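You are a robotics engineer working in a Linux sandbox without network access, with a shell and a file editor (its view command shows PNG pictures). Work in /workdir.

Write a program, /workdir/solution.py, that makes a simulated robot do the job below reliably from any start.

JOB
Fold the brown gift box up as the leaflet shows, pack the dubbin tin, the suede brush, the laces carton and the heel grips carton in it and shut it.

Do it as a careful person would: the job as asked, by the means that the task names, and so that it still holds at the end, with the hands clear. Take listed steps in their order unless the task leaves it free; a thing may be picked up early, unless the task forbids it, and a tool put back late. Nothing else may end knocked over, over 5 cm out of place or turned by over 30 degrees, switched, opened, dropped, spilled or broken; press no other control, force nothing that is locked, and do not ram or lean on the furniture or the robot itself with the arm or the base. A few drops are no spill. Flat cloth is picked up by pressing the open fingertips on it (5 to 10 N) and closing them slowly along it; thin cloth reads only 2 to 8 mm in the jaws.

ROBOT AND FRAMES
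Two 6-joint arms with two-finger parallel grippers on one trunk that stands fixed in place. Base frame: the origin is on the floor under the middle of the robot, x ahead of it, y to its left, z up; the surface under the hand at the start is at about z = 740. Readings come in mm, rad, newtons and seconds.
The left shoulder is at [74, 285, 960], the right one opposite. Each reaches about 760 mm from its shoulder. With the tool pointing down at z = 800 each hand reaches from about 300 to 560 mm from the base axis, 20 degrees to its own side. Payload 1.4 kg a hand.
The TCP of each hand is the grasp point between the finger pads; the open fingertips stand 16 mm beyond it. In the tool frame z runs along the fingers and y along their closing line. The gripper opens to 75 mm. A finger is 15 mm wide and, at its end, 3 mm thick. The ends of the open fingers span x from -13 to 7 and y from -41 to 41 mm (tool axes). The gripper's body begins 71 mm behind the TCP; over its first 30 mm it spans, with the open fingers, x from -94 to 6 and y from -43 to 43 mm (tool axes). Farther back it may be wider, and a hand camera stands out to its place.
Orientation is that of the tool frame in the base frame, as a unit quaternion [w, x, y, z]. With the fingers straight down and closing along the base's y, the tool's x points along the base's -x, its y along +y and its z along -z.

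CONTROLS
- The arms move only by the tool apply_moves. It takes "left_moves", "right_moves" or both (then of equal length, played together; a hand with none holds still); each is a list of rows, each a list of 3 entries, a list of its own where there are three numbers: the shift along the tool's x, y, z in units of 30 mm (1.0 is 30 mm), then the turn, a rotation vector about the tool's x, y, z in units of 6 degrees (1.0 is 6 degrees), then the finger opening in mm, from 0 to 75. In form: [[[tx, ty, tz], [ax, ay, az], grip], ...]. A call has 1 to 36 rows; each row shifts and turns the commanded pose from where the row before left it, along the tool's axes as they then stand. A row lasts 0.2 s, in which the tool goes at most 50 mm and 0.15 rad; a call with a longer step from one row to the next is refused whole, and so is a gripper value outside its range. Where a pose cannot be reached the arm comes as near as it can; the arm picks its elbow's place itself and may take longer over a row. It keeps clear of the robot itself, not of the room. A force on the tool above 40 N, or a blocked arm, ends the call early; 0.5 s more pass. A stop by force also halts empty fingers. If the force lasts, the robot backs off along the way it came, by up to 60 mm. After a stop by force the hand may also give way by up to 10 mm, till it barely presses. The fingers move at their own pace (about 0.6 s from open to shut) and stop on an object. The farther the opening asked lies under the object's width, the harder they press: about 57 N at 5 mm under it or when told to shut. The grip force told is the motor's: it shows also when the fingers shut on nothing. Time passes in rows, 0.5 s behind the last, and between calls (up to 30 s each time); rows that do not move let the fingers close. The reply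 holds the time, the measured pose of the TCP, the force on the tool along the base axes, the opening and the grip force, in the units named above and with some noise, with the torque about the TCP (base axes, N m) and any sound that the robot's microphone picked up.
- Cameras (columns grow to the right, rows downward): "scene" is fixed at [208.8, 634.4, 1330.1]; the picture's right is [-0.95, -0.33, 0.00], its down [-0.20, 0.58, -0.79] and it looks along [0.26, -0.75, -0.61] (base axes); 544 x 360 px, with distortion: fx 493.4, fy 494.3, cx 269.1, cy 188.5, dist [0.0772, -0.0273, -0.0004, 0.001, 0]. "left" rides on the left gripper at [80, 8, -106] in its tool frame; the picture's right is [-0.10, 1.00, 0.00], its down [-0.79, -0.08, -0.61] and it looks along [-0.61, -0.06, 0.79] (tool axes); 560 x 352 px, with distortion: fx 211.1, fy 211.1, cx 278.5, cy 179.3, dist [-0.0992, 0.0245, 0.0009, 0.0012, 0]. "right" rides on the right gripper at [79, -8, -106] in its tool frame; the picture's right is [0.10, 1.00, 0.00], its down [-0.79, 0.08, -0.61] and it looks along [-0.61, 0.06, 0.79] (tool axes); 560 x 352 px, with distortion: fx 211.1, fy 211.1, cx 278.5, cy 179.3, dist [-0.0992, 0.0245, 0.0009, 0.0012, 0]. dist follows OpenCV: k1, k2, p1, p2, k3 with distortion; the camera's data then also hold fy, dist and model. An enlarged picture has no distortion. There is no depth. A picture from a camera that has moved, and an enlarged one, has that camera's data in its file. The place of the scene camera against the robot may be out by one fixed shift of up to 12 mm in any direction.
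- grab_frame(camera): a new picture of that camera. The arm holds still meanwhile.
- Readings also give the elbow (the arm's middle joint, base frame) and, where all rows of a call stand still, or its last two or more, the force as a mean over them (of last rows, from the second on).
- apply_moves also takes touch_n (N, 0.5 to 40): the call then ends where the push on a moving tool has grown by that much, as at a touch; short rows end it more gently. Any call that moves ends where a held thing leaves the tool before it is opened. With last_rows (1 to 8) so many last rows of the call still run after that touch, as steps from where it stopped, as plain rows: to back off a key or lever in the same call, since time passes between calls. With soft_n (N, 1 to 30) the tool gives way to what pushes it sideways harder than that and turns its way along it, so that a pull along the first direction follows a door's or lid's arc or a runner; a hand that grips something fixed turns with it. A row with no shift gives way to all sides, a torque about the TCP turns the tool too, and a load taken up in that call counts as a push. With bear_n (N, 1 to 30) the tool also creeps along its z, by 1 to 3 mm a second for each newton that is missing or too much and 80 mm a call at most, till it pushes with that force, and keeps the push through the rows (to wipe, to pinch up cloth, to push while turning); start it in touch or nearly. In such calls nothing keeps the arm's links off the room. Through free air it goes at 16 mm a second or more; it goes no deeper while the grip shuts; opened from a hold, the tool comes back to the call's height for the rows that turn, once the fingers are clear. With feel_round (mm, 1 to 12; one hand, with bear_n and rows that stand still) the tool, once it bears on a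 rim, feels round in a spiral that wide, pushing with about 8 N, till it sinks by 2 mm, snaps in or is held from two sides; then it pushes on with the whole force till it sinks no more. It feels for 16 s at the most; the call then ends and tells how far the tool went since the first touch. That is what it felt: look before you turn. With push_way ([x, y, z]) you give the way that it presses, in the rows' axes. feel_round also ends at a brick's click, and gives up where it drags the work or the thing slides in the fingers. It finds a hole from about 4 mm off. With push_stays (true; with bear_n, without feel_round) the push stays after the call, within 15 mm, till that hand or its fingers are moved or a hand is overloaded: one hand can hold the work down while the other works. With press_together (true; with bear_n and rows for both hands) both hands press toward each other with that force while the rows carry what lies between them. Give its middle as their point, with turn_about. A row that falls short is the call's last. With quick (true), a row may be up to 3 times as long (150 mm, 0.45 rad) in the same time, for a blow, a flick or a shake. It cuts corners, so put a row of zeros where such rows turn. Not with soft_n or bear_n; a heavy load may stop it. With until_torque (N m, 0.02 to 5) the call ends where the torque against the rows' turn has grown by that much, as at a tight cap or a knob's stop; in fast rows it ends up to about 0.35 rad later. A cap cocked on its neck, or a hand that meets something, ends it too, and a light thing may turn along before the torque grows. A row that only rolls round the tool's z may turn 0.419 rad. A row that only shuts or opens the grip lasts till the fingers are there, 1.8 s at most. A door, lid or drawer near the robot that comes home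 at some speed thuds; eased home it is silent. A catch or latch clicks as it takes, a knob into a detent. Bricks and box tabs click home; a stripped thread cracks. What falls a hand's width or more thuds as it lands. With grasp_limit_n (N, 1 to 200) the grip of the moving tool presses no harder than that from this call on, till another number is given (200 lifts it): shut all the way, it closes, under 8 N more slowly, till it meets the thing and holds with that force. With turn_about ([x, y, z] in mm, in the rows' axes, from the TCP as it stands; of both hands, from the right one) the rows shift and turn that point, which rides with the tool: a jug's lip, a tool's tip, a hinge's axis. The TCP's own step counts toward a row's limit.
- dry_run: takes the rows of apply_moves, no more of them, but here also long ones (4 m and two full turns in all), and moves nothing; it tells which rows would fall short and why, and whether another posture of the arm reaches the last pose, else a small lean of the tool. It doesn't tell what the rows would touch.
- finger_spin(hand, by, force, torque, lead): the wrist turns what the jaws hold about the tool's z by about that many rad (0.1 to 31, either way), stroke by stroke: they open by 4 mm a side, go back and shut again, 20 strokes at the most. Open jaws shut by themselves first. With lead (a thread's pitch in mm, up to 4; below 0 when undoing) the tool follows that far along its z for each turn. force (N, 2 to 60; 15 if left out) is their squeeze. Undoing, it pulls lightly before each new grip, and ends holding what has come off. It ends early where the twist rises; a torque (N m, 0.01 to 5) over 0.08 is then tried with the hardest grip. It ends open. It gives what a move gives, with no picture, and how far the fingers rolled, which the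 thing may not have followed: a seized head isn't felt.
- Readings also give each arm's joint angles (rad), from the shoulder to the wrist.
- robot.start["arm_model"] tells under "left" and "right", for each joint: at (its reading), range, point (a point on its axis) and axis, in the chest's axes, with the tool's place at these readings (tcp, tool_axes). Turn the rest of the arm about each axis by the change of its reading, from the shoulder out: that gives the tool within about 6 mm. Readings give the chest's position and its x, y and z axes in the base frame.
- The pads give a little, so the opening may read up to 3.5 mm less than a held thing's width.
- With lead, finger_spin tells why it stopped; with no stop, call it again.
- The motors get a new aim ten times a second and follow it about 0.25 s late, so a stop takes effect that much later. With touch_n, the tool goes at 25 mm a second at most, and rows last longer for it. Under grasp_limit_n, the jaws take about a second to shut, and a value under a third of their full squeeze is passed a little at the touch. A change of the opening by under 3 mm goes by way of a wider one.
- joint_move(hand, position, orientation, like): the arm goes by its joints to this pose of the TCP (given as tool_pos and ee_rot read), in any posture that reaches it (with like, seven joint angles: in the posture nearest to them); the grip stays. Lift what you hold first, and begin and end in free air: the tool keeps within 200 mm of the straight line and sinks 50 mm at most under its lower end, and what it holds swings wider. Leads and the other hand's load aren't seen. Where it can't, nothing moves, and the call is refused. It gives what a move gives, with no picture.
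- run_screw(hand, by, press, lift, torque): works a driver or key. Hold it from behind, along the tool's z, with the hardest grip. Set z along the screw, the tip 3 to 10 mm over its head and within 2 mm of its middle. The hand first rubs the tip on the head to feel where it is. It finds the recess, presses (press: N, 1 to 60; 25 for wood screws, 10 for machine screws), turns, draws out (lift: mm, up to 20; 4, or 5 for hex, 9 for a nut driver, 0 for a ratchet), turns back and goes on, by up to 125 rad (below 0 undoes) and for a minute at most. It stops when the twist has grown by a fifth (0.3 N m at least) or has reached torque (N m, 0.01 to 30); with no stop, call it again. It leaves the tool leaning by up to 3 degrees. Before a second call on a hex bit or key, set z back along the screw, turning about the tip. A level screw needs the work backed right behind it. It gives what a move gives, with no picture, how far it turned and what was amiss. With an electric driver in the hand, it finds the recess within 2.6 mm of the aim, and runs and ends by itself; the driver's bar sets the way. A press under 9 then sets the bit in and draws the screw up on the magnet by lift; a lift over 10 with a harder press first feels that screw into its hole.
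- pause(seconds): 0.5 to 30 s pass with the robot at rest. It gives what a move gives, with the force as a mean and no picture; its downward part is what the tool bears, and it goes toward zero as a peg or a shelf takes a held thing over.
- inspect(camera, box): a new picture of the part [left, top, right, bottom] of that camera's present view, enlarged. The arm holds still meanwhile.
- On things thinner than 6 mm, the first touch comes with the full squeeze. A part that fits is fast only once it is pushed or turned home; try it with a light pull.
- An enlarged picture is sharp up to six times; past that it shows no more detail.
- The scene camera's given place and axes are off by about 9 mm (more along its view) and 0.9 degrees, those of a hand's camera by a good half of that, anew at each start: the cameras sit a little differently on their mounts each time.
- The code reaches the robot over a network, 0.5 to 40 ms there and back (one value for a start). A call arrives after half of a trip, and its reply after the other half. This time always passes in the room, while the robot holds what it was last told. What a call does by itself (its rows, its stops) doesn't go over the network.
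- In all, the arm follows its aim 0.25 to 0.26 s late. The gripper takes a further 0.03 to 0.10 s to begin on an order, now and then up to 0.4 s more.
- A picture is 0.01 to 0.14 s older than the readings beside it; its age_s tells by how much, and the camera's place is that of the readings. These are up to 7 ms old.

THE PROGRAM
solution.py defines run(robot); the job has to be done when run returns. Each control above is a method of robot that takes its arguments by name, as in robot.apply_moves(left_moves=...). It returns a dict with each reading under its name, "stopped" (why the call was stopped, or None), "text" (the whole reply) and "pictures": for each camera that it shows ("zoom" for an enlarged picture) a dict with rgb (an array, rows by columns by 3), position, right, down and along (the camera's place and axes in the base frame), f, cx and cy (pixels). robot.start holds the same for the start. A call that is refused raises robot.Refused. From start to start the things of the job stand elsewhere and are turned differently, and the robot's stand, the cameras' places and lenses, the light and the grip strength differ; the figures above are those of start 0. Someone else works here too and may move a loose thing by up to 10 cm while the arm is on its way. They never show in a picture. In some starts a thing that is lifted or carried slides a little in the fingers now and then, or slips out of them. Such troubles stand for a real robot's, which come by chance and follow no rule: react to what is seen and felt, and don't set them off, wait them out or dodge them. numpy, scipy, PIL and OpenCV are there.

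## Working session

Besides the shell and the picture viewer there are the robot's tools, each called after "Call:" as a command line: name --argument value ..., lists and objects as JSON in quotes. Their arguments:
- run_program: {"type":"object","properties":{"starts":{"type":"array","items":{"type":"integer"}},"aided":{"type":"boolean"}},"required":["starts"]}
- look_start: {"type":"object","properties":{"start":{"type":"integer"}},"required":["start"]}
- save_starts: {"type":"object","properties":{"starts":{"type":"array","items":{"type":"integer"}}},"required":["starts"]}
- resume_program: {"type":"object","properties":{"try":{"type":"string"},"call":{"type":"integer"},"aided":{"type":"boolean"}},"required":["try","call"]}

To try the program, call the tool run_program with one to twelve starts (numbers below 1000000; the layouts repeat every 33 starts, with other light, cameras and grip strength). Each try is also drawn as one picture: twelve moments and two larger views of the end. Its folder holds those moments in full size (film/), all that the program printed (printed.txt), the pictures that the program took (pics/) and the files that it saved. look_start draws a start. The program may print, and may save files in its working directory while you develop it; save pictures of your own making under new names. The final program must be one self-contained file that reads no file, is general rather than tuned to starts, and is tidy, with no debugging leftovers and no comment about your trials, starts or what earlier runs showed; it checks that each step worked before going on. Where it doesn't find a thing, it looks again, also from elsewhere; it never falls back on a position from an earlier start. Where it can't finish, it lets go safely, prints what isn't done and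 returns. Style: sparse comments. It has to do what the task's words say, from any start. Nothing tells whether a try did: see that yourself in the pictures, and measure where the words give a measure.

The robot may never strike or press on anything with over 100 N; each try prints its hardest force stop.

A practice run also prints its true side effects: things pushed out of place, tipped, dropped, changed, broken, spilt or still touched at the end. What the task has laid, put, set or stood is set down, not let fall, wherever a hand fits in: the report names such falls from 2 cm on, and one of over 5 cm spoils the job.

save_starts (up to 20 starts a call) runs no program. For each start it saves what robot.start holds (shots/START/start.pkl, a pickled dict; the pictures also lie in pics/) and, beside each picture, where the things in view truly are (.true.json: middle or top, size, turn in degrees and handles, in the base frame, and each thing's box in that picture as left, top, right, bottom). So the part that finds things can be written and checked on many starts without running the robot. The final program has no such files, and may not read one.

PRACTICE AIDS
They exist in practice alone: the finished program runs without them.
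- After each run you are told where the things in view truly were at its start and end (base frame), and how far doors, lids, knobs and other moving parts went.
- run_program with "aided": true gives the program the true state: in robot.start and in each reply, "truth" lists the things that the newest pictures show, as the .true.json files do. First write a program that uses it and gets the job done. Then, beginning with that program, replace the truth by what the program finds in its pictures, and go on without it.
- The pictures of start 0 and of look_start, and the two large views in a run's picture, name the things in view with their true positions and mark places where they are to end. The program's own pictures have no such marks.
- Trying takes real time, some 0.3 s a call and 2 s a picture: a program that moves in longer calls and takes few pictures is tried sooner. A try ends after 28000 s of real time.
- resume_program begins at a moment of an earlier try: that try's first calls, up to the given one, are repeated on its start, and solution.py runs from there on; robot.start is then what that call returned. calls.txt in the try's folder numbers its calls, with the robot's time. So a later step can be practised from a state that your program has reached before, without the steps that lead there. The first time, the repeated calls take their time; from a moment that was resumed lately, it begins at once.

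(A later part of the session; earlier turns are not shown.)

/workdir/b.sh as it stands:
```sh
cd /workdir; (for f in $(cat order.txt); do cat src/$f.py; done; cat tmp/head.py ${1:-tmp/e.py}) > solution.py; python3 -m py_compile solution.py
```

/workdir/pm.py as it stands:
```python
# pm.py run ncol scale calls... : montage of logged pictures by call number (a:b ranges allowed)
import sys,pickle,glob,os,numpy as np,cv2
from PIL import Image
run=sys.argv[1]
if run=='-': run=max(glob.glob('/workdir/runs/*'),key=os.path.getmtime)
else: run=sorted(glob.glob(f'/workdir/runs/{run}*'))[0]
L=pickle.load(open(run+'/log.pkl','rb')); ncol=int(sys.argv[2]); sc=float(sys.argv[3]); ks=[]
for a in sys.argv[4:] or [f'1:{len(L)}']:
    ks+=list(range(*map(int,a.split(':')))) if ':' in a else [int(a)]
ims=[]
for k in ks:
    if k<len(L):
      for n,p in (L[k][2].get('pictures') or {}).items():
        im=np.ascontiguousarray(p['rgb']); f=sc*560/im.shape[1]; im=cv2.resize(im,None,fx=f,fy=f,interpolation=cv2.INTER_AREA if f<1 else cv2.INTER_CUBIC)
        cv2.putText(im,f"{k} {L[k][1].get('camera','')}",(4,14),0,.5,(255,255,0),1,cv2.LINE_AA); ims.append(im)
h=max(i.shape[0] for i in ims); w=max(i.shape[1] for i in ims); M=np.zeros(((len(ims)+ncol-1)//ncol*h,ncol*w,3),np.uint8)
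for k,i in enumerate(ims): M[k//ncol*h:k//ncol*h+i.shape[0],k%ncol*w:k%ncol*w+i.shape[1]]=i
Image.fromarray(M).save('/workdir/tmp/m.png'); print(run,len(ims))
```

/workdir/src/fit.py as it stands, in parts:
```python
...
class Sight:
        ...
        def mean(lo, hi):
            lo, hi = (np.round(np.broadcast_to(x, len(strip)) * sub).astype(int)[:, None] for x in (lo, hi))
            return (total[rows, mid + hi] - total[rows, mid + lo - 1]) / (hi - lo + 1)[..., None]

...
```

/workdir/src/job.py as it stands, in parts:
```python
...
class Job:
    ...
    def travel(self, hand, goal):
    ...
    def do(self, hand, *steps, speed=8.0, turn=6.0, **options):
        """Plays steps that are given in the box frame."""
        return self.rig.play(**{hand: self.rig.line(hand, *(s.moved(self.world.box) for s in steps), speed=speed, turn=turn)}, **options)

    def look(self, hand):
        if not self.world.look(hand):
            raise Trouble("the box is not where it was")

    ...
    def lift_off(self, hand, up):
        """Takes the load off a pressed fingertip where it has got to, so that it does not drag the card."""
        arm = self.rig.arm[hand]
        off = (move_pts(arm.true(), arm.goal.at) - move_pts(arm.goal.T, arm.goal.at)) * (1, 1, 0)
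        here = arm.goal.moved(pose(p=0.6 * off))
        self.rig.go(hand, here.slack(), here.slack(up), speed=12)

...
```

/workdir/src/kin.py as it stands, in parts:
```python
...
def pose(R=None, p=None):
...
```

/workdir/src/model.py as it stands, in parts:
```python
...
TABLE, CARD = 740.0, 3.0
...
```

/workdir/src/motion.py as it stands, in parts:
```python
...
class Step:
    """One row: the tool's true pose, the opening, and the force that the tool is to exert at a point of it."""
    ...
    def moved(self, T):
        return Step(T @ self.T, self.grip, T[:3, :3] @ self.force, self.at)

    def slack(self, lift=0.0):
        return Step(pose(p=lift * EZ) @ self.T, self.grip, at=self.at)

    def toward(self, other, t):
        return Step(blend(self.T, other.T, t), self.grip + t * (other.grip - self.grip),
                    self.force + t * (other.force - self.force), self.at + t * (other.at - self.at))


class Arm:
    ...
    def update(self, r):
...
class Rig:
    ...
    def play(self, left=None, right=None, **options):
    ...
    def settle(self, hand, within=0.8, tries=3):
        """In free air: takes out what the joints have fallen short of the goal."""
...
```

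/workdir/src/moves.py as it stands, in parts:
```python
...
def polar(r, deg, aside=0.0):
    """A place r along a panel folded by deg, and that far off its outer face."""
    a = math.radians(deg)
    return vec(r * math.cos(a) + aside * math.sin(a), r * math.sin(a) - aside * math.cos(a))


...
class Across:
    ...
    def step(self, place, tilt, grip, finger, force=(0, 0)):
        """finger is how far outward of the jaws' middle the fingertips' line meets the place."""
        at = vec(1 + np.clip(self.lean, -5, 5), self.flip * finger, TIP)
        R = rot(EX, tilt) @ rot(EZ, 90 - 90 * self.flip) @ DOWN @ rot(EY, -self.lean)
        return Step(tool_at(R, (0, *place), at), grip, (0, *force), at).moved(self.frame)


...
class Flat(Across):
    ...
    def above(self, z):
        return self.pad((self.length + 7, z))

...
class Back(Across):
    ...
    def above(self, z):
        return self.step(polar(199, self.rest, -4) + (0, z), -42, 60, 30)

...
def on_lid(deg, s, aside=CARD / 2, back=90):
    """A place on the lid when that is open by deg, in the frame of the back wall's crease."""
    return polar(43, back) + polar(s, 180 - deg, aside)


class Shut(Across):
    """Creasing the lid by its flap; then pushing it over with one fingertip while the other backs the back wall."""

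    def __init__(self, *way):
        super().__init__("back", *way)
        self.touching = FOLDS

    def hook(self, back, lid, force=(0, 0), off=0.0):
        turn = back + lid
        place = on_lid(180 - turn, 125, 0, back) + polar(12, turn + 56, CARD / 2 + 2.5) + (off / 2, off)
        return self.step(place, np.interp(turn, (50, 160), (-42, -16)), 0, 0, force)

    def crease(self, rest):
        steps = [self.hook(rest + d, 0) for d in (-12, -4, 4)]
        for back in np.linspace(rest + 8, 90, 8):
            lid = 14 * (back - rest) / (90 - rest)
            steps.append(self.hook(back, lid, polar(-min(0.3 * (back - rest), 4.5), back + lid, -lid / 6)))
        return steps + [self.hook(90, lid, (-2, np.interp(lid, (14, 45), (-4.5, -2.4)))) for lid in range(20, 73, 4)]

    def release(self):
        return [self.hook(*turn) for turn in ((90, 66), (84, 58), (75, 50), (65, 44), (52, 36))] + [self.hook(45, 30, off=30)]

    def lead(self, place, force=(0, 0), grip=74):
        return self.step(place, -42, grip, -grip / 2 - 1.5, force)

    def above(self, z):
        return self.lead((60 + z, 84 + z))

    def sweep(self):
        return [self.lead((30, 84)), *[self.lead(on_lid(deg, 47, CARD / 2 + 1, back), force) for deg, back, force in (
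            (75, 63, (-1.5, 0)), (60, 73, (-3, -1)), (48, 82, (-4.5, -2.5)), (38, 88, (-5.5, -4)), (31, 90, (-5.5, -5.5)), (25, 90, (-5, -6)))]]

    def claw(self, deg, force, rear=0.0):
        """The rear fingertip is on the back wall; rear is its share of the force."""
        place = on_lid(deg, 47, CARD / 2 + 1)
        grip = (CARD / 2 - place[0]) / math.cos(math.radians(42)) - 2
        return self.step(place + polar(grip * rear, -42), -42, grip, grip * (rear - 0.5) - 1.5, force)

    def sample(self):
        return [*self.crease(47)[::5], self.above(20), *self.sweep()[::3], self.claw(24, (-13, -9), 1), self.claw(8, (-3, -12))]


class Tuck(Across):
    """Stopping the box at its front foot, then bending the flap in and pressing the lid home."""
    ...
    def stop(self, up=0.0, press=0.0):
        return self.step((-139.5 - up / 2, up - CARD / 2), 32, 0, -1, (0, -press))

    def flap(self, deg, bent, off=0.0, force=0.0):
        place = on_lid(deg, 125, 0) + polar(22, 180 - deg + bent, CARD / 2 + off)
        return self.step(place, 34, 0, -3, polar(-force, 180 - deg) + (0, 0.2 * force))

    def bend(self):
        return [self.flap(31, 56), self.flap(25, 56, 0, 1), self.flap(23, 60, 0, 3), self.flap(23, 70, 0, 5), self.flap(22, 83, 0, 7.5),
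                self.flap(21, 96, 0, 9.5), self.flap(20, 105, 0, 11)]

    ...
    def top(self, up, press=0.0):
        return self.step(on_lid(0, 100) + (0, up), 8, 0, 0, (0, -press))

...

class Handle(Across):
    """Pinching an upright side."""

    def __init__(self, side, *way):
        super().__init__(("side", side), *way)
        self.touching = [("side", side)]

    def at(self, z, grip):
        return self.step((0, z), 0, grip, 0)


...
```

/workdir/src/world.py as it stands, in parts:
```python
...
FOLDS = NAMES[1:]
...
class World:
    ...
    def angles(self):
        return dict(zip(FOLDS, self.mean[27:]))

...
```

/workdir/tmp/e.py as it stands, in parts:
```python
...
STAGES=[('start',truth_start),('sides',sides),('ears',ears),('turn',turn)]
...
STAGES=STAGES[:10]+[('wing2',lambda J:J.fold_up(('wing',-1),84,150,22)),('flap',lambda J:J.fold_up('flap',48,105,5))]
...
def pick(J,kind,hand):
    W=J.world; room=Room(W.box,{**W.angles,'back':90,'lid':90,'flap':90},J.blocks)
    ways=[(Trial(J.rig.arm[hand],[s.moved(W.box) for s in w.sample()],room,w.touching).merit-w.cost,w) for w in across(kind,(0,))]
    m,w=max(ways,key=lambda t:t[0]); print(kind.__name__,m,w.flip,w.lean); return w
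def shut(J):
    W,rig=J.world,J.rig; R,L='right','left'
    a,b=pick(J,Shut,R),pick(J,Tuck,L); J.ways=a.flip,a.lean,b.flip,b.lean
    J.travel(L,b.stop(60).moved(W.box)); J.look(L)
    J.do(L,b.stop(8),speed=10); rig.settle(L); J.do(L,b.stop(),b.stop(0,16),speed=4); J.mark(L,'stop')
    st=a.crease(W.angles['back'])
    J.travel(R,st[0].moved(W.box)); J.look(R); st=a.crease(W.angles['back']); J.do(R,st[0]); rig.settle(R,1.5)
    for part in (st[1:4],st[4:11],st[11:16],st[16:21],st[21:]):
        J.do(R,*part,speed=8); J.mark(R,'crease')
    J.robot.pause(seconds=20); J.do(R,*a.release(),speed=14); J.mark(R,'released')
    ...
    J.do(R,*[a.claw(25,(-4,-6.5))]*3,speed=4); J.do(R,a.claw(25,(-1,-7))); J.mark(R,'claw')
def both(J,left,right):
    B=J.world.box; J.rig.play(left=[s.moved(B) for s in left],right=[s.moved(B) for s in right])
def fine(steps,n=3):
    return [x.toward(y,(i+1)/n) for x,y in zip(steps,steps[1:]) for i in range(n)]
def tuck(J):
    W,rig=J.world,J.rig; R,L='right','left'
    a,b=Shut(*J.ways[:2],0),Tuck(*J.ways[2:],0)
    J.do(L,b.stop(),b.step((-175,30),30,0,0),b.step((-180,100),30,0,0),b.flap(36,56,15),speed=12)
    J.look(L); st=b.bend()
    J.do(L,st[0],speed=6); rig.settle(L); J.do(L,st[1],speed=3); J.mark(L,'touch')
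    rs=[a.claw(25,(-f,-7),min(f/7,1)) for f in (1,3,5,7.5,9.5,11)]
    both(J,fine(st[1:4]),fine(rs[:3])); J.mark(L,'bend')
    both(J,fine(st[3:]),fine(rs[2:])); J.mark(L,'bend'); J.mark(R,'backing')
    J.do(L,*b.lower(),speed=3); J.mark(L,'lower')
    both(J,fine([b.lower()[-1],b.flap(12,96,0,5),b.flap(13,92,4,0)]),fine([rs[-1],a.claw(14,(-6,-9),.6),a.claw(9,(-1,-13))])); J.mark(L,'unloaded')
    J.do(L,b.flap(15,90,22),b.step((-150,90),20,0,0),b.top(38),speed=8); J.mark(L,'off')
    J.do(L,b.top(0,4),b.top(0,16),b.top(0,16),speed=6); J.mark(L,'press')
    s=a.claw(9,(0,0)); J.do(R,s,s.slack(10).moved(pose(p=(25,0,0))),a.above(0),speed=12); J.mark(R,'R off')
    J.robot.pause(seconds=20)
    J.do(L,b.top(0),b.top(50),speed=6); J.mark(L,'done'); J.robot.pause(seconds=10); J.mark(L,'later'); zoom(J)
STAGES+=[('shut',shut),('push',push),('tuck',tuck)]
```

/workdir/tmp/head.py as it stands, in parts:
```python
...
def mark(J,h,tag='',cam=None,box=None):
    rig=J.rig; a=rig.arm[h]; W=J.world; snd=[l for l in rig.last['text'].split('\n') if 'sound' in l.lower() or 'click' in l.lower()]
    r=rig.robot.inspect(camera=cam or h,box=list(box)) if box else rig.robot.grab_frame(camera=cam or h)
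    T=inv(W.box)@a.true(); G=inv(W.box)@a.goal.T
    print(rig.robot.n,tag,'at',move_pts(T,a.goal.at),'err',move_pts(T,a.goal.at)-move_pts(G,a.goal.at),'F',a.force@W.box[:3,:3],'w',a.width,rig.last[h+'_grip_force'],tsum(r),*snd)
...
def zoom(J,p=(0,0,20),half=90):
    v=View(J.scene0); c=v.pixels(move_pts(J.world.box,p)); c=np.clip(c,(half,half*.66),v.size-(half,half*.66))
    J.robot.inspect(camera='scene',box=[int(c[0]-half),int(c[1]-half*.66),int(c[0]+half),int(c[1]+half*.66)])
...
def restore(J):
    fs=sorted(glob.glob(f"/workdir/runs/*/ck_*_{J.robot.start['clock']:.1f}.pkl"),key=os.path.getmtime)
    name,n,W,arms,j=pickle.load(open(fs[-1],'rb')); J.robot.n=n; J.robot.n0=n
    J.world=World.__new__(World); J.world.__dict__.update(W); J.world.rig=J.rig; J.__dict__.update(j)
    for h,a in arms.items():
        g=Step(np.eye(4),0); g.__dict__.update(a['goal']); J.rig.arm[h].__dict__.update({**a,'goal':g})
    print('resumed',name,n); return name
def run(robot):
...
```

Call:
resume_program --try "062_start4" --call 451 --aided true

```text
start 4: the program ran to its end; ended at 885 s after 30 calls; force stops 0; side effects: gift lid is still touched; picture: runs/063_start4/film.png
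truly, at the start (base frame, mm): brown gift box middle [369.0, -44.0, 741.0], turned -91.0 degrees; dubbin tin middle [432.0, 230.0, 751.0], turned 20.0 degrees; brown gift box inside top [370.0, -44.0, 743.0], turned -91.0 degrees; suede brush middle [327.0, 188.0, 753.0], turned 8.0 degrees; laces carton middle [494.0, -262.0, 749.0], turned 38.0 degrees; heel grips carton middle [277.0, -295.0, 749.0], turned 24.0 degrees; brown gift box right front ear middle [275.0, -165.0, 741.0], turned to -0.0 degrees (shut 90.0, open 0.0); brown gift box right side middle [366.0, -168.0, 741.0], turned to 0.0 degrees (shut 90.0, open 0.0); brown gift box front wall middle [279.0, -43.0, 741.0], turned to -0.0 degrees (shut 90.0, open 0.0); brown gift box wall top middle [255.0, -42.0, 741.0], turned to -0.0 degrees (shut 90.0, open 0.0); brown gift box inner wall middle [230.0, -41.0, 741.0], turned to 0.0 degrees (shut 90.0, open 0.0); brown gift box left front ear middle [280.0, 80.0, 741.0], turned to -0.0 degrees (shut 90.0, open 0.0); brown gift box right back ear middle [455.0, -169.0, 741.0], turned to 0.0 degrees (shut 90.0, open 0.0); brown gift box left side middle [371.0, 79.0, 741.0], turned to 0.0 degrees (shut 90.0, open 0.0); brown gift box back wall middle [458.0, -46.0, 741.0], turned to -0.0 degrees (shut 90.0, open 0.0); brown gift box left back ear middle [460.0, 77.0, 741.0], turned to 0.0 degrees (shut 90.0, open 0.0)
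truly, at the end (base frame, mm): brown gift box middle [436.0, 0.0, 741.0], turned 158.0 degrees; dubbin tin middle [432.0, 230.0, 751.0], turned 20.0 degrees; suede brush middle [327.0, 188.0, 753.0], turned 8.0 degrees; laces carton middle [446.0, -321.0, 749.0], turned 80.0 degrees; heel grips carton middle [277.0, -295.0, 749.0], turned 24.0 degrees; brown gift box lid flap middle [457.0, 51.0, 846.0], turned to -26.8 degrees (shut 90.0, open 0.0); brown gift box lid middle [431.0, -13.0, 809.0], turned to 72.8 degrees (shut 90.0, open 0.0); brown gift box wall top middle [461.0, 60.0, 784.0], turned to 93.9 degrees (shut 90.0, open 0.0); brown gift box inner wall middle [459.0, 57.0, 763.0], turned to 85.1 degrees (shut 90.0, open 0.0); brown gift box front wall middle [462.0, 63.0, 763.0], turned to 89.3 degrees (shut 90.0, open 0.0); brown gift box right front ear middle [392.0, 88.0, 763.0], turned to 89.5 degrees (shut 90.0, open 0.0); brown gift box back wall middle [410.0, -64.0, 763.0], turned to 84.1 degrees (shut 90.0, open 0.0); brown gift box right lid wing middle [344.0, 32.0, 795.0], turned to 87.4 degrees (shut 90.0, open 0.0); brown gift box right side middle [342.0, 39.0, 763.0], turned to 89.9 degrees (shut 90.0, open 0.0); brown gift box left side middle [530.0, -38.0, 763.0], turned to 89.9 degrees (shut 90.0, open 0.0); leaflet middle [780.0, 23.0, 855.0], turned -88.0 degrees
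truly, parts that move: brown gift box right front ear turns from 90 (shut) to 0 (open) degrees: -0 at the start, -0 to 89.5 on the way, 89.5 at the end; brown gift box right side turns from 90 (shut) to 0 (open) degrees: 0 at the start, 0 to 89.9 on the way, 89.9 at the end; brown gift box front wall turns from 90 (shut) to 0 (open) degrees: -0 at the start, -0 to 89.3 on the way, 89.3 at the end; brown gift box wall top turns from 90 (shut) to 0 (open) degrees: -0 at the start, -0 to 94 on the way, 93.9 at the end; brown gift box inner wall turns from 90 (shut) to 0 (open) degrees: 0 at the start, 0 to 85.1 on the way, 85.1 at the end; brown gift box left front ear turns from 90 (shut) to 0 (open) degrees: -0 at the start, -0 to -0 on the way, -0 at the end; brown gift box right back ear turns from 90 (shut) to 0 (open) degrees: 0 at the start, 0 to 90.1 on the way, 89.2 at the end; brown gift box left side turns from 90 (shut) to 0 (open) degrees: 0 at the start, 0 to 89.9 on the way, 89.9 at the end
resumed push 451
453 look left True q=0.48 n=32 box[439, -3, 741]y249t0 bw=91 flap=54 lid=62 Lbe=90 Rbe=90 wt=94 fw=89 iw=85 Lw=93 Rw=87
459 touch at [-60.7   6.1  91.2] err [4.7 6.1 3.9] F [ 1.1 -0.   3.1] w 0.0 38.0 box[439, -3, 741]y249t0 flap=54 bw=90 lid=64 wt=94 Lbe=90 fw=89 iw=85 Rbe=90 Lw=93 Rw=87
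461 bend at [-53.3   3.   84.6] err [10.3  3.   6.3] F [-3.4 -0.   4.4] w 0.0 38.5 box[438, -2, 741]y249t0 flap=54 bw=91 wt=94 lid=69 Lbe=90 fw=89 iw=85 Rbe=90 Lw=93 Ls=90
463 bend at [-40.9   1.3  73.8] err [12.5  1.3  8.3] F [-10.1   1.1   5.9] w 0.0 37.9 box[433, -7, 743]y248t1 flap=54 bw=86 wt=94 lid=81 iw=85 fw=89 Lbe=89 Rbe=89 Lw=93 Rw=87
464 backing at [69.1 -4.8 21.9] err [ 1.6 -4.8 -7.3] F [10.5 -0.8  3.7] w 56.7 2.1 box[433, -7, 743]y248t1 flap=54 bw=86 wt=94 lid=82 fw=89 Rw=87 Ls=90 Rs=90
466 lower at [-43.3   1.6  62.5] err [14.2  1.6 13.9] F [-7.9 -0.7  5.3] w 0.0 38.6 box[433, -7, 743]y247t2 flap=48 bw=86 wt=94 lid=87 fw=89 Rw=87 Ls=90 Rs=90
468 unloaded at [-59.3   0.3  56.3] err [4.6 0.3 4.2] F [ 1.4 -6.  -1.3] w 0.0 37.7 box[436, -1, 741]y248t0 bw=87 flap=36 wt=94 fw=89 lid=88 Rw=87 Ls=90 Rs=90
470 off at [-33.5  -3.4  82.5] err [-1.  -3.4 -1.5] F [ -2.5 -13.7  -2.8] w 0.0 37.9 box[436, -1, 741]y248t0 bw=87 lid=88 wt=94 flap=35 fw=89 Rw=87 Ls=90 Rs=90
472 press at [-35.   -1.4  40. ] err [-2.5 -1.4 -6. ] F [-1.3  0.9 17.7] w 0.0 38.0 box[436, -1, 741]y248t0 bw=87 flap=-52 wt=94 fw=89 lid=95 Ls=90 Rw=88 Rs=90
474 R off at [131.   -5.4  82.4] err [ 3.5 -5.4 -3.1] F [-3.1  4.7 -3.9] w 72.5 0.0 box[436, -2, 741]y248t0 flap=-63 wt=94 iw=85 fw=89 lid=96 bw=87 Ls=90 Rw=88 Rs=90
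477 done at [-35.4  -2.9  89.4] err [-2.9 -2.9 -6.6] F [ 0.2 -1.2 -3.7] w 0.0 37.8 box[436, 0, 741]y248t0 flap=-27 lid=74 wt=94 iw=85 fw=89 bw=84 Rw=88 Ls=90 Rs=90
479 later at [-35.4  -2.9  89.4] err [-2.9 -2.9 -6.6] F [ 0.2 -1.2 -3.7] w 0.0 37.8 box[436, 0, 741]y248t0 flap=-27 lid=73 wt=94 iw=85 fw=89 bw=84 Rw=87 Rs=90 Ls=90
CKPT tuck call 481
```

```bash
cd /workdir && ./py pm.py - 3 0.75 453 459 461 463 464 466 468 472 480
```

```text
/workdir/runs/063_start4 9
```

View /workdir/tmp/m.png

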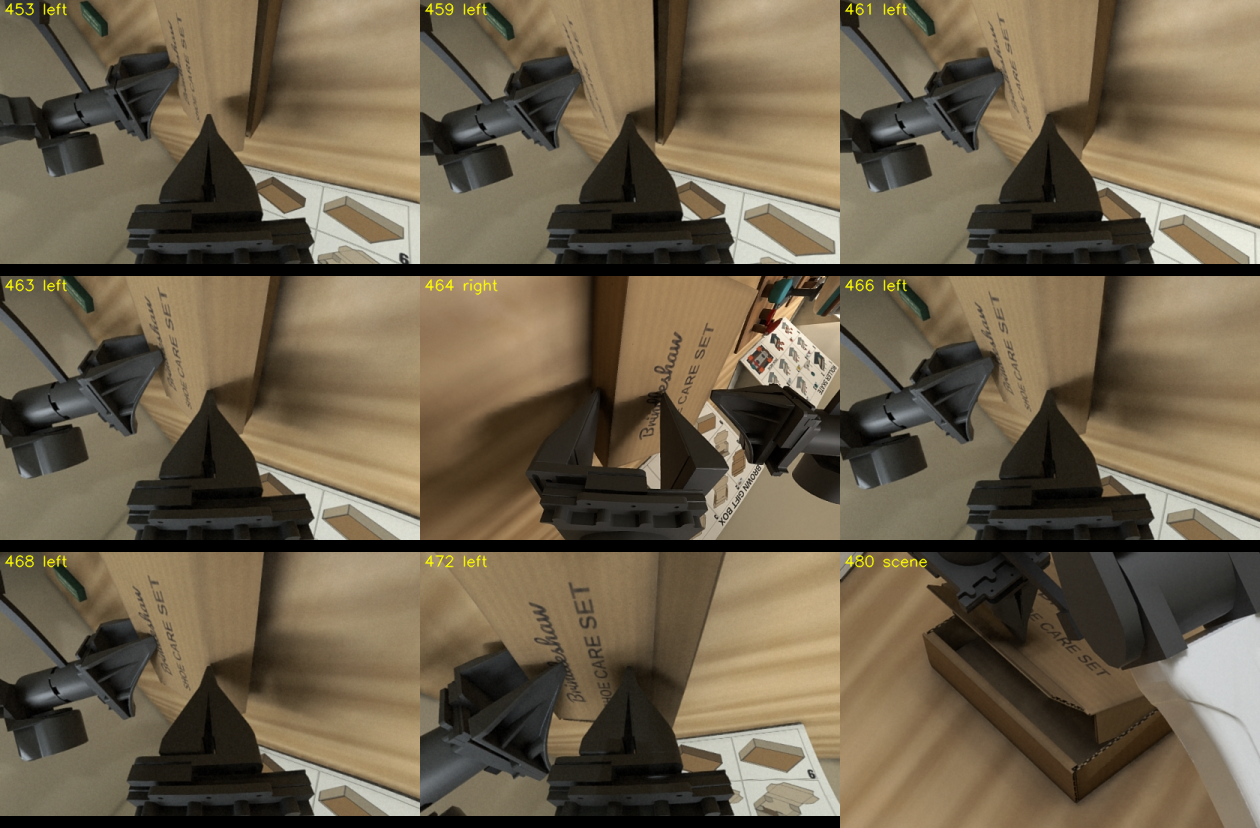

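```bash
cd /workdir && python3 - <<'E'
s=open('src/moves.py').read()
s=s.replace("""        return self.step(place, 34, 0, -3, polar(-force, 180 - deg) + (0, 0.2 * force))""","""        return self.step(place, 14, 0, 3, polar(-force, 180 - deg) + (0, -0.12 * force))""")
s=s.replace("""        return [self.flap(31, 56), self.flap(25, 56, 0, 1), self.flap(23, 60, 0, 3), self.flap(23, 70, 0, 5), self.flap(22, 83, 0, 7.5),
                self.flap(21, 96, 0, 9.5), self.flap(20, 105, 0, 11)]""","""        return [self.flap(31, 56), self.flap(23, 56, 0, 1), self.flap(21, 60, 0, 3), self.flap(21, 70, 0, 6), self.flap(20, 83, 0, 9.5),
                self.flap(19, 96, 0, 12.5), self.flap(18, 107, 0, 14)]""")
open('src/moves.py','w').write(s)
s=open('tmp/e.py').read()
a=s.index('def tuck(J):')
s=s[:a]+'''def tuck(J):
    W,rig=J.world,J.rig; R,L='right','left'
    a,b=Shut(*J.ways[:2],0),Tuck(*J.ways[2:],0)
    J.do(L,b.stop(),b.step((-175,30),30,0,0),b.step((-180,100),20,0,0),b.flap(36,56,15),speed=12)
    J.look(L); st=b.bend()
    J.do(L,st[0],speed=6); rig.settle(L); J.do(L,st[1],speed=3); J.mark(L,'touch')
    rs=[a.claw(25,(-f,-7),min(f/7,1)) for f in (1,3,6,9.5,12.5,13.5)]
    both(J,fine(st[1:4]),fine(rs[:3])); J.mark(L,'bend')
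    both(J,fine(st[3:]),fine(rs[2:])); J.mark(L,'bend')
    both(J,fine([st[-1],b.flap(17,96,0,6),b.flap(17,92,4,0),b.flap(17,90,14)]),fine([rs[-1],a.claw(14,(-6,-9),.6),a.claw(9,(-1,-12)),a.claw(4,(-1,-14))])); J.mark(L,'unloaded')
    J.do(L,b.flap(18,90,25),b.step((-150,90),20,0,0),b.top(38),speed=8); J.mark(L,'off')
    J.do(L,b.top(0,4),b.top(0,16),b.top(0,16),speed=6); J.mark(L,'press')
    s=a.claw(9,(0,0)); J.do(R,s,s.slack(10).moved(pose(p=(25,0,0))),a.above(0),speed=12); J.mark(R,'R off')
    J.do(L,b.top(0),b.top(50),speed=6); J.mark(L,'done'); J.robot.pause(seconds=10); J.mark(L,'later'); zoom(J)
STAGES+=[('shut',shut),('push',push),('tuck',tuck)]
'''
open('tmp/e.py','w').write(s)
E
sh b.sh
```

```text
(no output)
```

Call:
resume_program --try "062_start4" --call 451 --aided true

```text
start 4: the program ran to its end; ended at 864 s after 27 calls; force stops 0; side effects: gift lid is still touched; picture: runs/064_start4/film.png
truly, at the start (base frame, mm): brown gift box middle [369.0, -44.0, 741.0], turned -91.0 degrees; dubbin tin middle [432.0, 230.0, 751.0], turned 20.0 degrees; brown gift box inside top [370.0, -44.0, 743.0], turned -91.0 degrees; suede brush middle [327.0, 188.0, 753.0], turned 8.0 degrees; laces carton middle [494.0, -262.0, 749.0], turned 38.0 degrees; heel grips carton middle [277.0, -295.0, 749.0], turned 24.0 degrees; brown gift box right front ear middle [275.0, -165.0, 741.0], turned to -0.0 degrees (shut 90.0, open 0.0); brown gift box right side middle [366.0, -168.0, 741.0], turned to 0.0 degrees (shut 90.0, open 0.0); brown gift box front wall middle [279.0, -43.0, 741.0], turned to -0.0 degrees (shut 90.0, open 0.0); brown gift box wall top middle [255.0, -42.0, 741.0], turned to -0.0 degrees (shut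 90.0, open 0.0); brown gift box inner wall middle [230.0, -41.0, 741.0], turned to 0.0 degrees (shut 90.0, open 0.0); brown gift box left front ear middle [280.0, 80.0, 741.0], turned to -0.0 degrees (shut 90.0, open 0.0); brown gift box right back ear middle [455.0, -169.0, 741.0], turned to 0.0 degrees (shut 90.0, open 0.0); brown gift box left side middle [371.0, 79.0, 741.0], turned to 0.0 degrees (shut 90.0, open 0.0); brown gift box back wall middle [458.0, -46.0, 741.0], turned to -0.0 degrees (shut 90.0, open 0.0); brown gift box left back ear middle [460.0, 77.0, 741.0], turned to 0.0 degrees (shut 90.0, open 0.0)
truly, at the end (base frame, mm): brown gift box middle [438.0, 4.0, 741.0], turned 160.0 degrees; dubbin tin middle [432.0, 230.0, 751.0], turned 20.0 degrees; suede brush middle [327.0, 188.0, 753.0], turned 8.0 degrees; laces carton middle [446.0, -321.0, 749.0], turned 80.0 degrees; heel grips carton middle [277.0, -295.0, 749.0], turned 24.0 degrees; brown gift box lid flap middle [456.0, 55.0, 847.0], turned to -22.1 degrees (shut 90.0, open 0.0); brown gift box lid middle [433.0, -10.0, 810.0], turned to 72.2 degrees (shut 90.0, open 0.0); brown gift box wall top middle [460.0, 65.0, 784.0], turned to 93.9 degrees (shut 90.0, open 0.0); brown gift box inner wall middle [458.0, 61.0, 763.0], turned to 85.1 degrees (shut 90.0, open 0.0); brown gift box front wall middle [461.0, 68.0, 763.0], turned to 89.3 degrees (shut 90.0, open 0.0); brown gift box right front ear middle [390.0, 90.0, 763.0], turned to 89.5 degrees (shut 90.0, open 0.0); brown gift box right lid wing middle [344.0, 32.0, 796.0], turned to 87.3 degrees (shut 90.0, open 0.0); brown gift box back wall middle [414.0, -61.0, 763.0], turned to 84.0 degrees (shut 90.0, open 0.0); brown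 gift box left side middle [533.0, -30.0, 763.0], turned to 89.8 degrees (shut 90.0, open 0.0); brown gift box right side middle [342.0, 39.0, 763.0], turned to 89.8 degrees (shut 90.0, open 0.0); leaflet middle [780.0, 23.0, 855.0], turned -88.0 degrees
truly, parts that move: brown gift box right front ear turns from 90 (shut) to 0 (open) degrees: -0 at the start, -0 to 89.5 on the way, 89.5 at the end; brown gift box right side turns from 90 (shut) to 0 (open) degrees: 0 at the start, 0 to 89.8 on the way, 89.8 at the end; brown gift box front wall turns from 90 (shut) to 0 (open) degrees: -0 at the start, -0 to 89.4 on the way, 89.3 at the end; brown gift box wall top turns from 90 (shut) to 0 (open) degrees: -0 at the start, -0 to 94 on the way, 93.9 at the end; brown gift box inner wall turns from 90 (shut) to 0 (open) degrees: 0 at the start, 0 to 85.1 on the way, 85.1 at the end; brown gift box left front ear turns from 90 (shut) to 0 (open) degrees: -0 at the start, -0 to -0 on the way, -0 at the end; brown gift box right back ear turns from 90 (shut) to 0 (open) degrees: 0 at the start, 0 to 90 on the way, 90 at the end; brown gift box left side turns from 90 (shut) to 0 (open) degrees: 0 at the start, 0 to 89.8 on the way, 89.8 at the end
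resumed push 451
453 look left True q=0.43 n=29 box[439, -3, 741]y249t0 bw=91 flap=54 lid=62 wt=94 fw=89 Rs=90
459 touch at [-62.8   4.4  86.8] err [4.1 4.4 4.2] F [0.5 0.5 4.5] w 0.0 37.9 flap=54 bw=90 lid=65 fw=89 Rs=90
461 bend at [-53.3   0.4  71.2] err [11.5  0.4 -2.5] F [-4.7  1.2  3.6] w 0.0 37.9 flap=65 bw=90 lid=73 fw=89 Rs=90
463 bend at [-41.1  -1.7  66. ] err [12.1 -1.7  4.8] F [-13.2  -4.4   9.3] w 0.0 37.5 flap=77 bw=85 wt=94 lid=79 fw=89 Rs=90
465 unloaded at [-68.9  -4.8  64.6] err [ 4.3 -4.8  0.1] F [ 1.  -2.4 -3. ] w 0.0 37.6 bw=87 flap=30 lid=89 fw=89 Rs=90
467 off at [-31.6  -3.6  85. ] err [ 0.9 -3.6  1. ] F [ -2.6 -13.7  -0.5] w 0.0 38.2 bw=87 lid=89 flap=28 fw=89 Ls=90 Rs=90
470 press at [-37.   -2.1  38.6] err [-4.5 -2.1 -7.4] F [ 1.4 -0.2  8.2] w 0.0 38.1 bw=87 flap=-63 fw=89 lid=96 Ls=90 Rs=90
472 R off at [112.8  10.2 124.6] err [-14.7  10.2  39.1] F [-3.7  4.4 -3.2] w 72.0 0.1 box[438, 4, 741]y250t0 flap=-63 wt=94 iw=85 fw=89 lid=96 Ls=90 bw=87 Rs=90
474 done at [-35.8  -4.2  90.7] err [-3.3 -4.2 -5.3] F [-0.7 -1.  -4.2] w 0.0 38.0 box[438, 4, 741]y250t0 flap=-22 lid=73 wt=94 iw=85 fw=89 bw=84 Ls=90 Rs=90
476 later at [-35.8  -4.2  90.7] err [-3.3 -4.2 -5.3] F [-0.7 -1.  -4.2] w 0.0 38.0 box[438, 4, 741]y250t0 flap=-22 lid=72 wt=94 iw=85 fw=89 bw=84 Ls=90 Rs=90
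CKPT tuck call 478
```

```bash
cd /workdir && python3 - <<'E'
s=open('tmp/head.py').read()
s=s.replace("""    fs=sorted(glob.glob(f"/workdir/runs/*/ck_*_{J.robot.start['clock']:.1f}.pkl"),key=os.path.getmtime)
""","""    fs=sorted(glob.glob(f"/workdir/runs/*/ck_*_{J.robot.start['clock']:.1f}.pkl"),key=os.path.getmtime)
    mid=None
    if not fs:
        fs=glob.glob(MID[0]); mid=pickle.load(open(MID[1],'rb'))[MID[2]][3]
""")
s=s.replace("""    print('resumed',name,n); return name""","""    if mid:
        for h,(aim,T,qg,way) in mid.items():
            a=J.rig.arm[h]; a.aim,a.q_goal,a.way=aim,qg,way; a.goal=Step(T,a.goal.grip); a.update(J.robot.start)
    print('resumed',name,n); return name""")
open('tmp/head.py','w').write(s)
s=open('tmp/e.py').read()
s+='''
MID=('/workdir/runs/062*/ck_push*','/workdir/runs/062_start4/log.pkl',464)
def tuck(J):
    W,rig=J.world,J.rig; R,L='right','left'
    a,b=Shut(*J.ways[:2],0),Tuck(*J.ways[2:],0)
    W.mean[24:27]=439,-3,249
    st=b.bend()
    rs=[a.claw(25,(-f,-7),min(f/7,1)) for f in (1,3,6,9.5,12.5,13.5)]
    both(J,fine([st[-1],b.flap(19,96,0,6),b.flap(20,92,4,0),b.flap(21,90,14)]),fine([rs[-1],a.claw(14,(-6,-9),.6),a.claw(9,(-1,-12)),a.claw(4,(-1,-14))])); J.mark(L,'unloaded')
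    J.do(L,b.flap(22,90,25),b.step((-150,100),20,0,0),b.top(38),speed=8); J.mark(L,'off')
    J.do(L,b.top(0,4),b.top(0,16),b.top(0,16),speed=6); J.mark(L,'press')
    s=a.claw(9,(0,0)); J.do(R,s,s.slack(10).moved(pose(p=(25,0,0))),a.above(0),speed=12); J.mark(R,'R off')
    J.do(L,b.top(0),b.top(50),speed=6); J.mark(L,'done'); J.robot.pause(seconds=10); J.mark(L,'later'); zoom(J)
STAGES[-1]=('tuck',tuck)
'''
open('tmp/e.py','w').write(s)
E
sh b.sh
```

```text
(no output)
```

Call:
resume_program --try "062_start4" --call 464 --aided true

```text
start 4: the program ran to its end; ended at 863 s after 14 calls; force stops 0; side effects: none; picture: runs/065_start4/film.png
truly, at the start (base frame, mm): brown gift box middle [369.0, -44.0, 741.0], turned -91.0 degrees; dubbin tin middle [432.0, 230.0, 751.0], turned 20.0 degrees; brown gift box inside top [370.0, -44.0, 743.0], turned -91.0 degrees; suede brush middle [327.0, 188.0, 753.0], turned 8.0 degrees; laces carton middle [494.0, -262.0, 749.0], turned 38.0 degrees; heel grips carton middle [277.0, -295.0, 749.0], turned 24.0 degrees; brown gift box right front ear middle [275.0, -165.0, 741.0], turned to -0.0 degrees (shut 90.0, open 0.0); brown gift box right side middle [366.0, -168.0, 741.0], turned to 0.0 degrees (shut 90.0, open 0.0); brown gift box front wall middle [279.0, -43.0, 741.0], turned to -0.0 degrees (shut 90.0, open 0.0); brown gift box wall top middle [255.0, -42.0, 741.0], turned to -0.0 degrees (shut 90.0, open 0.0); brown gift box inner wall middle [230.0, -41.0, 741.0], turned to 0.0 degrees (shut 90.0, open 0.0); brown gift box left front ear middle [280.0, 80.0, 741.0], turned to -0.0 degrees (shut 90.0, open 0.0); brown gift box right back ear middle [455.0, -169.0, 741.0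], turned to 0.0 degrees (shut 90.0, open 0.0); brown gift box left side middle [371.0, 79.0, 741.0], turned to 0.0 degrees (shut 90.0, open 0.0); brown gift box back wall middle [458.0, -46.0, 741.0], turned to -0.0 degrees (shut 90.0, open 0.0); brown gift box left back ear middle [460.0, 77.0, 741.0], turned to 0.0 degrees (shut 90.0, open 0.0)
truly, at the end (base frame, mm): brown gift box middle [432.0, -9.0, 741.0], turned 160.0 degrees; dubbin tin middle [432.0, 230.0, 751.0], turned 20.0 degrees; brown gift box inside top [432.0, -11.0, 743.0], turned 160.0 degrees; suede brush middle [327.0, 188.0, 753.0], turned 8.0 degrees; laces carton middle [446.0, -321.0, 749.0], turned 80.0 degrees; heel grips carton middle [277.0, -295.0, 749.0], turned 24.0 degrees; brown gift box wall top middle [454.0, 52.0, 784.0], turned to 93.7 degrees (shut 90.0, open 0.0); brown gift box inner wall middle [453.0, 48.0, 763.0], turned to 85.3 degrees (shut 90.0, open 0.0); brown gift box lid middle [430.0, -16.0, 781.0], turned to 95.8 degrees (shut 90.0, open 0.0); brown gift box front wall middle [455.0, 55.0, 763.0], turned to 89.3 degrees (shut 90.0, open 0.0); brown gift box lid flap middle [451.0, 44.0, 761.0], turned to 83.7 degrees (shut 90.0, open 0.0); brown gift box back wall middle [409.0, -74.0, 763.0], turned to 87.2 degrees (shut 90.0, open 0.0); brown gift box right front ear middle [384.0, 77.0, 763.0], turned to 89.5 degrees (shut 90.0, open 0.0); brown gift box left side middle [528.0, -43.0, 763.0], turned to 89.8 degrees (shut 90.0, open 0.0); brown gift box right lid wing middle [339.0, 19.0, 765.0], turned to 87.5 degrees (shut 90.0, open 0.0); brown gift box right side middle [337.0, 25.0, 763.0], turned to 89.8 degrees (shut 90.0, open 0.0)
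truly, parts that move: brown gift box right front ear turns from 90 (shut) to 0 (open) degrees: -0 at the start, -0 to 89.5 on the way, 89.5 at the end; brown gift box right side turns from 90 (shut) to 0 (open) degrees: 0 at the start, 0 to 89.8 on the way, 89.8 at the end; brown gift box front wall turns from 90 (shut) to 0 (open) degrees: -0 at the start, -0 to 89.3 on the way, 89.3 at the end; brown gift box wall top turns from 90 (shut) to 0 (open) degrees: -0 at the start, -0 to 94 on the way, 93.7 at the end; brown gift box inner wall turns from 90 (shut) to 0 (open) degrees: 0 at the start, 0 to 85.3 on the way, 85.3 at the end; brown gift box left front ear turns from 90 (shut) to 0 (open) degrees: -0 at the start, -0 to -0 on the way, -0 at the end; brown gift box right back ear turns from 90 (shut) to 0 (open) degrees: 0 at the start, 0 to 90 on the way, 89.4 at the end; brown gift box left side turns from 90 (shut) to 0 (open) degrees: 0 at the start, 0 to 89.8 on the way, 89.8 at the end
resumed push 451
453 unloaded at [-66.1  -5.1  72.2] err [ 5.5 -5.1 -2.2] F [ 1.3  0.3 -3.4] w 0.0 38.4 bw=87 wt=94 lid=96 fw=89 iw=85 flap=84 Ls=90 Rw=88 Rs=90
455 off at [-31.6  -3.3  84.5] err [ 0.9 -3.3  0.5] F [ -3.  -13.5  -2. ] w 0.0 38.7 bw=88 lid=96 wt=94 iw=85 fw=89 flap=84 Ls=90 Rw=88 Rs=90
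457 press at [-35.7  -3.1  37.8] err [-3.2 -3.1 -8.2] F [ 0.3  2.  17.9] w 0.0 37.8 bw=88 wt=94 iw=85 flap=84 fw=89 lid=96 Ls=90 Rw=88 Rs=90
459 R off at [131.2  -5.2  84.1] err [ 3.7 -5.2 -1.4] F [-3.2  4.7 -3.1] w 72.9 0.1 box[432, -9, 741]y250t0 wt=94 iw=85 flap=84 fw=89 lid=96 Rfe=90 bw=87 Ls=90 Rw=88 Rs=90
461 done at [-34.4  -3.6  89.2] err [-1.9 -3.6 -6.8] F [-0.4 -2.1 -4.3] w 0.0 37.9 box[432, -9, 741]y250t0 wt=94 iw=85 fw=89 lid=96 flap=84 bw=87 Rfe=90 Ls=90 Rw=88 Rs=90
463 later at [-34.4  -3.6  89.2] err [-1.9 -3.6 -6.8] F [-0.4 -2.1 -4.3] w 0.0 37.9 box[432, -9, 741]y250t0 wt=94 iw=85 lid=96 fw=89 flap=84 bw=87 Rfe=90 Ls=90 Rw=88 Rs=90
CKPT tuck call 465
```

```bash
cd /workdir && cat runs/065_start4/calls.txt | tail -16 | cut -c1-160; ./py - <<'E'
import pickle
L=pickle.load(open('/workdir/runs/065_start4/log.pkl','rb'))
for k,l in enumerate(L):
    t=l[2].get('text','')
    if 'heard' in t: print(k,[x for x in t.split('\n') if 'heard' in x])
E
./py pm.py - 2 1 463 464
```

```text
463 835.6 s grab_frame
464 835.7 s grab_frame
465 838.7 s apply_moves
466 838.7 s grab_frame
467 841.7 s apply_moves
468 841.7 s grab_frame
469 844.4 s apply_moves
470 844.5 s grab_frame
471 848.0 s apply_moves
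472 848.0 s grab_frame
473 851.2 s apply_moves
474 851.2 s grab_frame
475 861.8 s pause
476 861.8 s grab_frame
477 861.9 s inspect
478 862.9 s pause
/workdir/runs/065_start4 2
```

View /workdir/tmp/m.png

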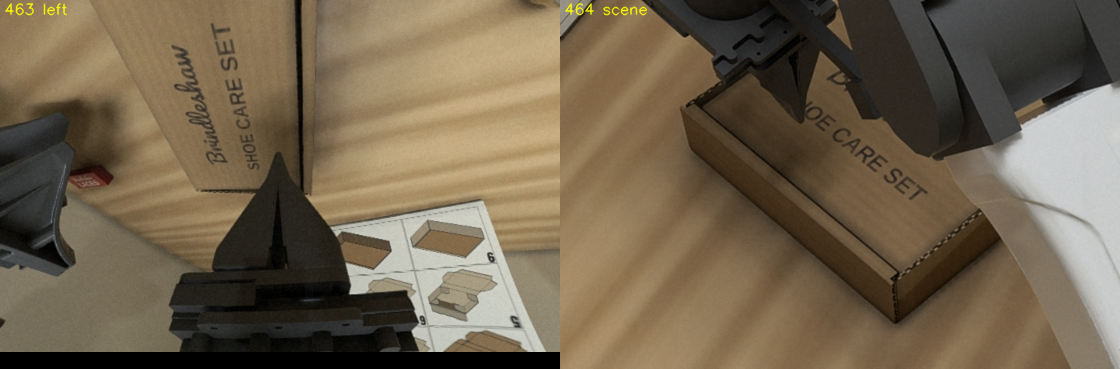

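```bash
cd /workdir
python3 - <<'E'
s=open('src/moves.py').read()
a=s.index('class Shut(Across):'); b=s.index('class Handle(Across):')
s=s[:a]+'''class Shut(Across):
    """Pushing the lid over with the leading fingertip; the rear one then backs the back wall."""

    def __init__(self, *way):
        super().__init__("back", *way)
        self.touching = FOLDS

    def lead(self, back, deg, s, push=0.0, inward=0.0):
        return self.step(on_lid(deg, s, CARD / 2 + 1, back), -42, 72, -37.5, polar(-inward, 180 - deg, -push))

    def sweep(self, rest):
        return [self.lead(rest - 14, 194 - rest, 150), self.lead(rest - 9, 189 - rest, 105), *[self.lead(*at) for at in (
            (60, 118, 98, 0.5), (73, 103, 76, 1.5, 0.5), (84, 88, 60, 2.8, 1), (90, 76, 57, 4.2, 1.3), (90, 62, 57, 5, 1),
            (90, 47, 57, 5.3, 0.5), (90, 33, 57, 5.5))]]

    def claw(self, deg, down, forward, back=90):
        """down bears on the lid; forward, beyond the first newton or two, on the back wall."""
        place, rear = on_lid(deg, 57 - 0.3 * (32 - deg), CARD / 2 + 1, back), forward ** 2 / (forward ** 2 + down ** 2 + 1)
        grip = min((CARD / 2 + polar(30, back)[0] - place[0]) / math.cos(math.radians(42)) - 2, 72)
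        return self.step(place + polar(grip * rear, -42), -42, grip, grip * (rear - 0.5) - 1.5, (-forward, -down))

    def press(self, down):
        return self.step(on_lid(1, 52, CARD / 2 + 1), -32, 70, -36.5, (0, -down))

    def sample(self):
        return [*self.sweep(47)[::2], self.claw(32, 0, 13, 86), self.press(15)]


class Tuck(Across):
    """Holding the box by its rim; then, with a fingertip on the flap, bending that in and bringing the lid down."""

    def __init__(self, *way):
        super().__init__("back", *way)
        self.touching, self.rest = FOLDS, 54.0

    def rim(self, up=0.0, press=0.0):
        return self.step((-131.5 - up / 2, 44.5 + up), 35, 0, 2, (press / 4, -press))

    def flap(self, deg, bent, share=1.0, off=0.0):
        """share is how much of the lid's spring this fingertip bears."""
        t = np.clip((bent - self.rest) / (100 - self.rest), 0, 1)
        r, along = 25 - 2 * t, 180 - deg + bent
        normal = min(5.3 * (bent - self.rest), 300) / r * (off == 0)
        drag = (280 * share - normal * (r + polar(125, bent)[0])) / polar(125, bent)[1]
        place = on_lid(deg, 125, 0, 90 - 4 * t) + polar(r, along, CARD / 2 + off)
        return self.step(place, 35, 0, 1 - 3.5 * t, polar(drag, along, -normal))

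    def land(self):
        return [self.flap(deg, self.rest + more, share) for deg, more, share in ((46, 0, 0), (34, 0, 0), (30, 5, 0.4), (28, 12, 1))]

    def bend(self):
        return [self.flap(*at) for at in ((26, 80), (24.5, 93), (23, 104), (17, 104), (10, 101))]

    def leave(self):
        return [self.flap(10, 72, 0).slack(), self.flap(14, 95, 0, 8), self.flap(20, 95, 0, 30)]

    def sample(self):
        return [self.rim(40), self.rim(0, 20), *self.land()[::3], *self.bend()[2::2], self.leave()[-1]]


'''+s[b:]
s=s.replace("return [self.flap(10, 72, 0).slack(), self.flap(14, 95, 0, 8), self.flap(20, 95, 0, 30)]","return [self.flap(12, 96, 0, 1), self.flap(15, 95, 0, 10), self.flap(22, 95, 0, 35)]")
open('src/moves.py','w').write(s)
s=open('tmp/e.py').read()
a=s.index('def shut(J):')
s=s[:a]+'''def both(J,left,right):
    B=J.world.box; J.rig.play(left=[s.moved(B) for s in left],right=[s.moved(B) for s in right])
def fine(steps,n=3):
    return [x.toward(y,(i+1)/n) for x,y in zip(steps,steps[1:]) for i in range(n)]
def shut(J):
    W,rig=J.world,J.rig; R,L='right','left'
    a,b=pick(J,Shut,R),pick(J,Tuck,L); J.ways=a.flip,a.lean,b.flip,b.lean
    J.travel(L,b.rim(50).moved(W.box)); J.look(L)
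    J.do(L,b.rim(20),speed=10); J.look(L)
    J.do(L,b.rim(7),speed=6); rig.settle(L); J.do(L,b.rim(),b.rim(0,20),speed=3); J.mark(L,'rim')
    st=a.sweep(W.angles['back'])
    J.travel(R,st[0].moved(W.box)); J.look(R); J.do(R,st[1]); rig.settle(R,2)
    for part in (st[2:4],st[4:6],st[6:8],st[8:]):
        J.do(R,*part,speed=6); J.mark(R,'sweep')
    J.do(R,a.claw(32,6,1.5),a.claw(32,6,1.5)); J.mark(R,'claw')
def tuck(J):
    W,rig=J.world,J.rig; R,L='right','left'
    a,b=Shut(*J.ways[:2],0),Tuck(*J.ways[2:],0)
    J.lift_off(L,8); J.do(L,b.step((-165,70),35,0,0),b.flap(40,54,0,45),speed=12); J.look(L)
    b.rest=W.angles['flap']; land,bend=b.land(),b.bend()
    J.do(L,land[0],speed=10); rig.settle(L,1); J.mark(L,'above')
    J.do(L,land[1],speed=4); J.mark(L,'near')
    rs=[a.claw(32,d,1.5) for d in (6,3.5,0)]
    both(J,fine(land[1:]),fine(rs)); J.mark(L,'landed')
    ls=land[-1:]+bend; rs=rs[-1:]+[a.claw(32,0,s.force[0]+1,87) for s in bend]
    both(J,fine(ls[:3]),fine(rs[:3])); J.mark(L,'bend')
    both(J,fine(ls[2:4]),fine(rs[2:4])); J.mark(L,'bend'); J.mark(R,'backing')
    both(J,fine(ls[3:]),fine(rs[3:])); J.mark(L,'lower')
    both(J,fine(ls[-1:]+b.leave(),4),fine([rs[-1],a.claw(12,4,2,87),a.press(12),a.press(15)],4)); J.mark(L,'off'); J.mark(R,'press')
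    J.robot.pause(seconds=15)
    J.lift_off(R,40); J.mark(R,'done'); zoom(J)
STAGES+=[('shut',shut),('tuck',tuck)]
'''
open('tmp/e.py','w').write(s)
E
sh b.sh
```

```text
(no output)
```

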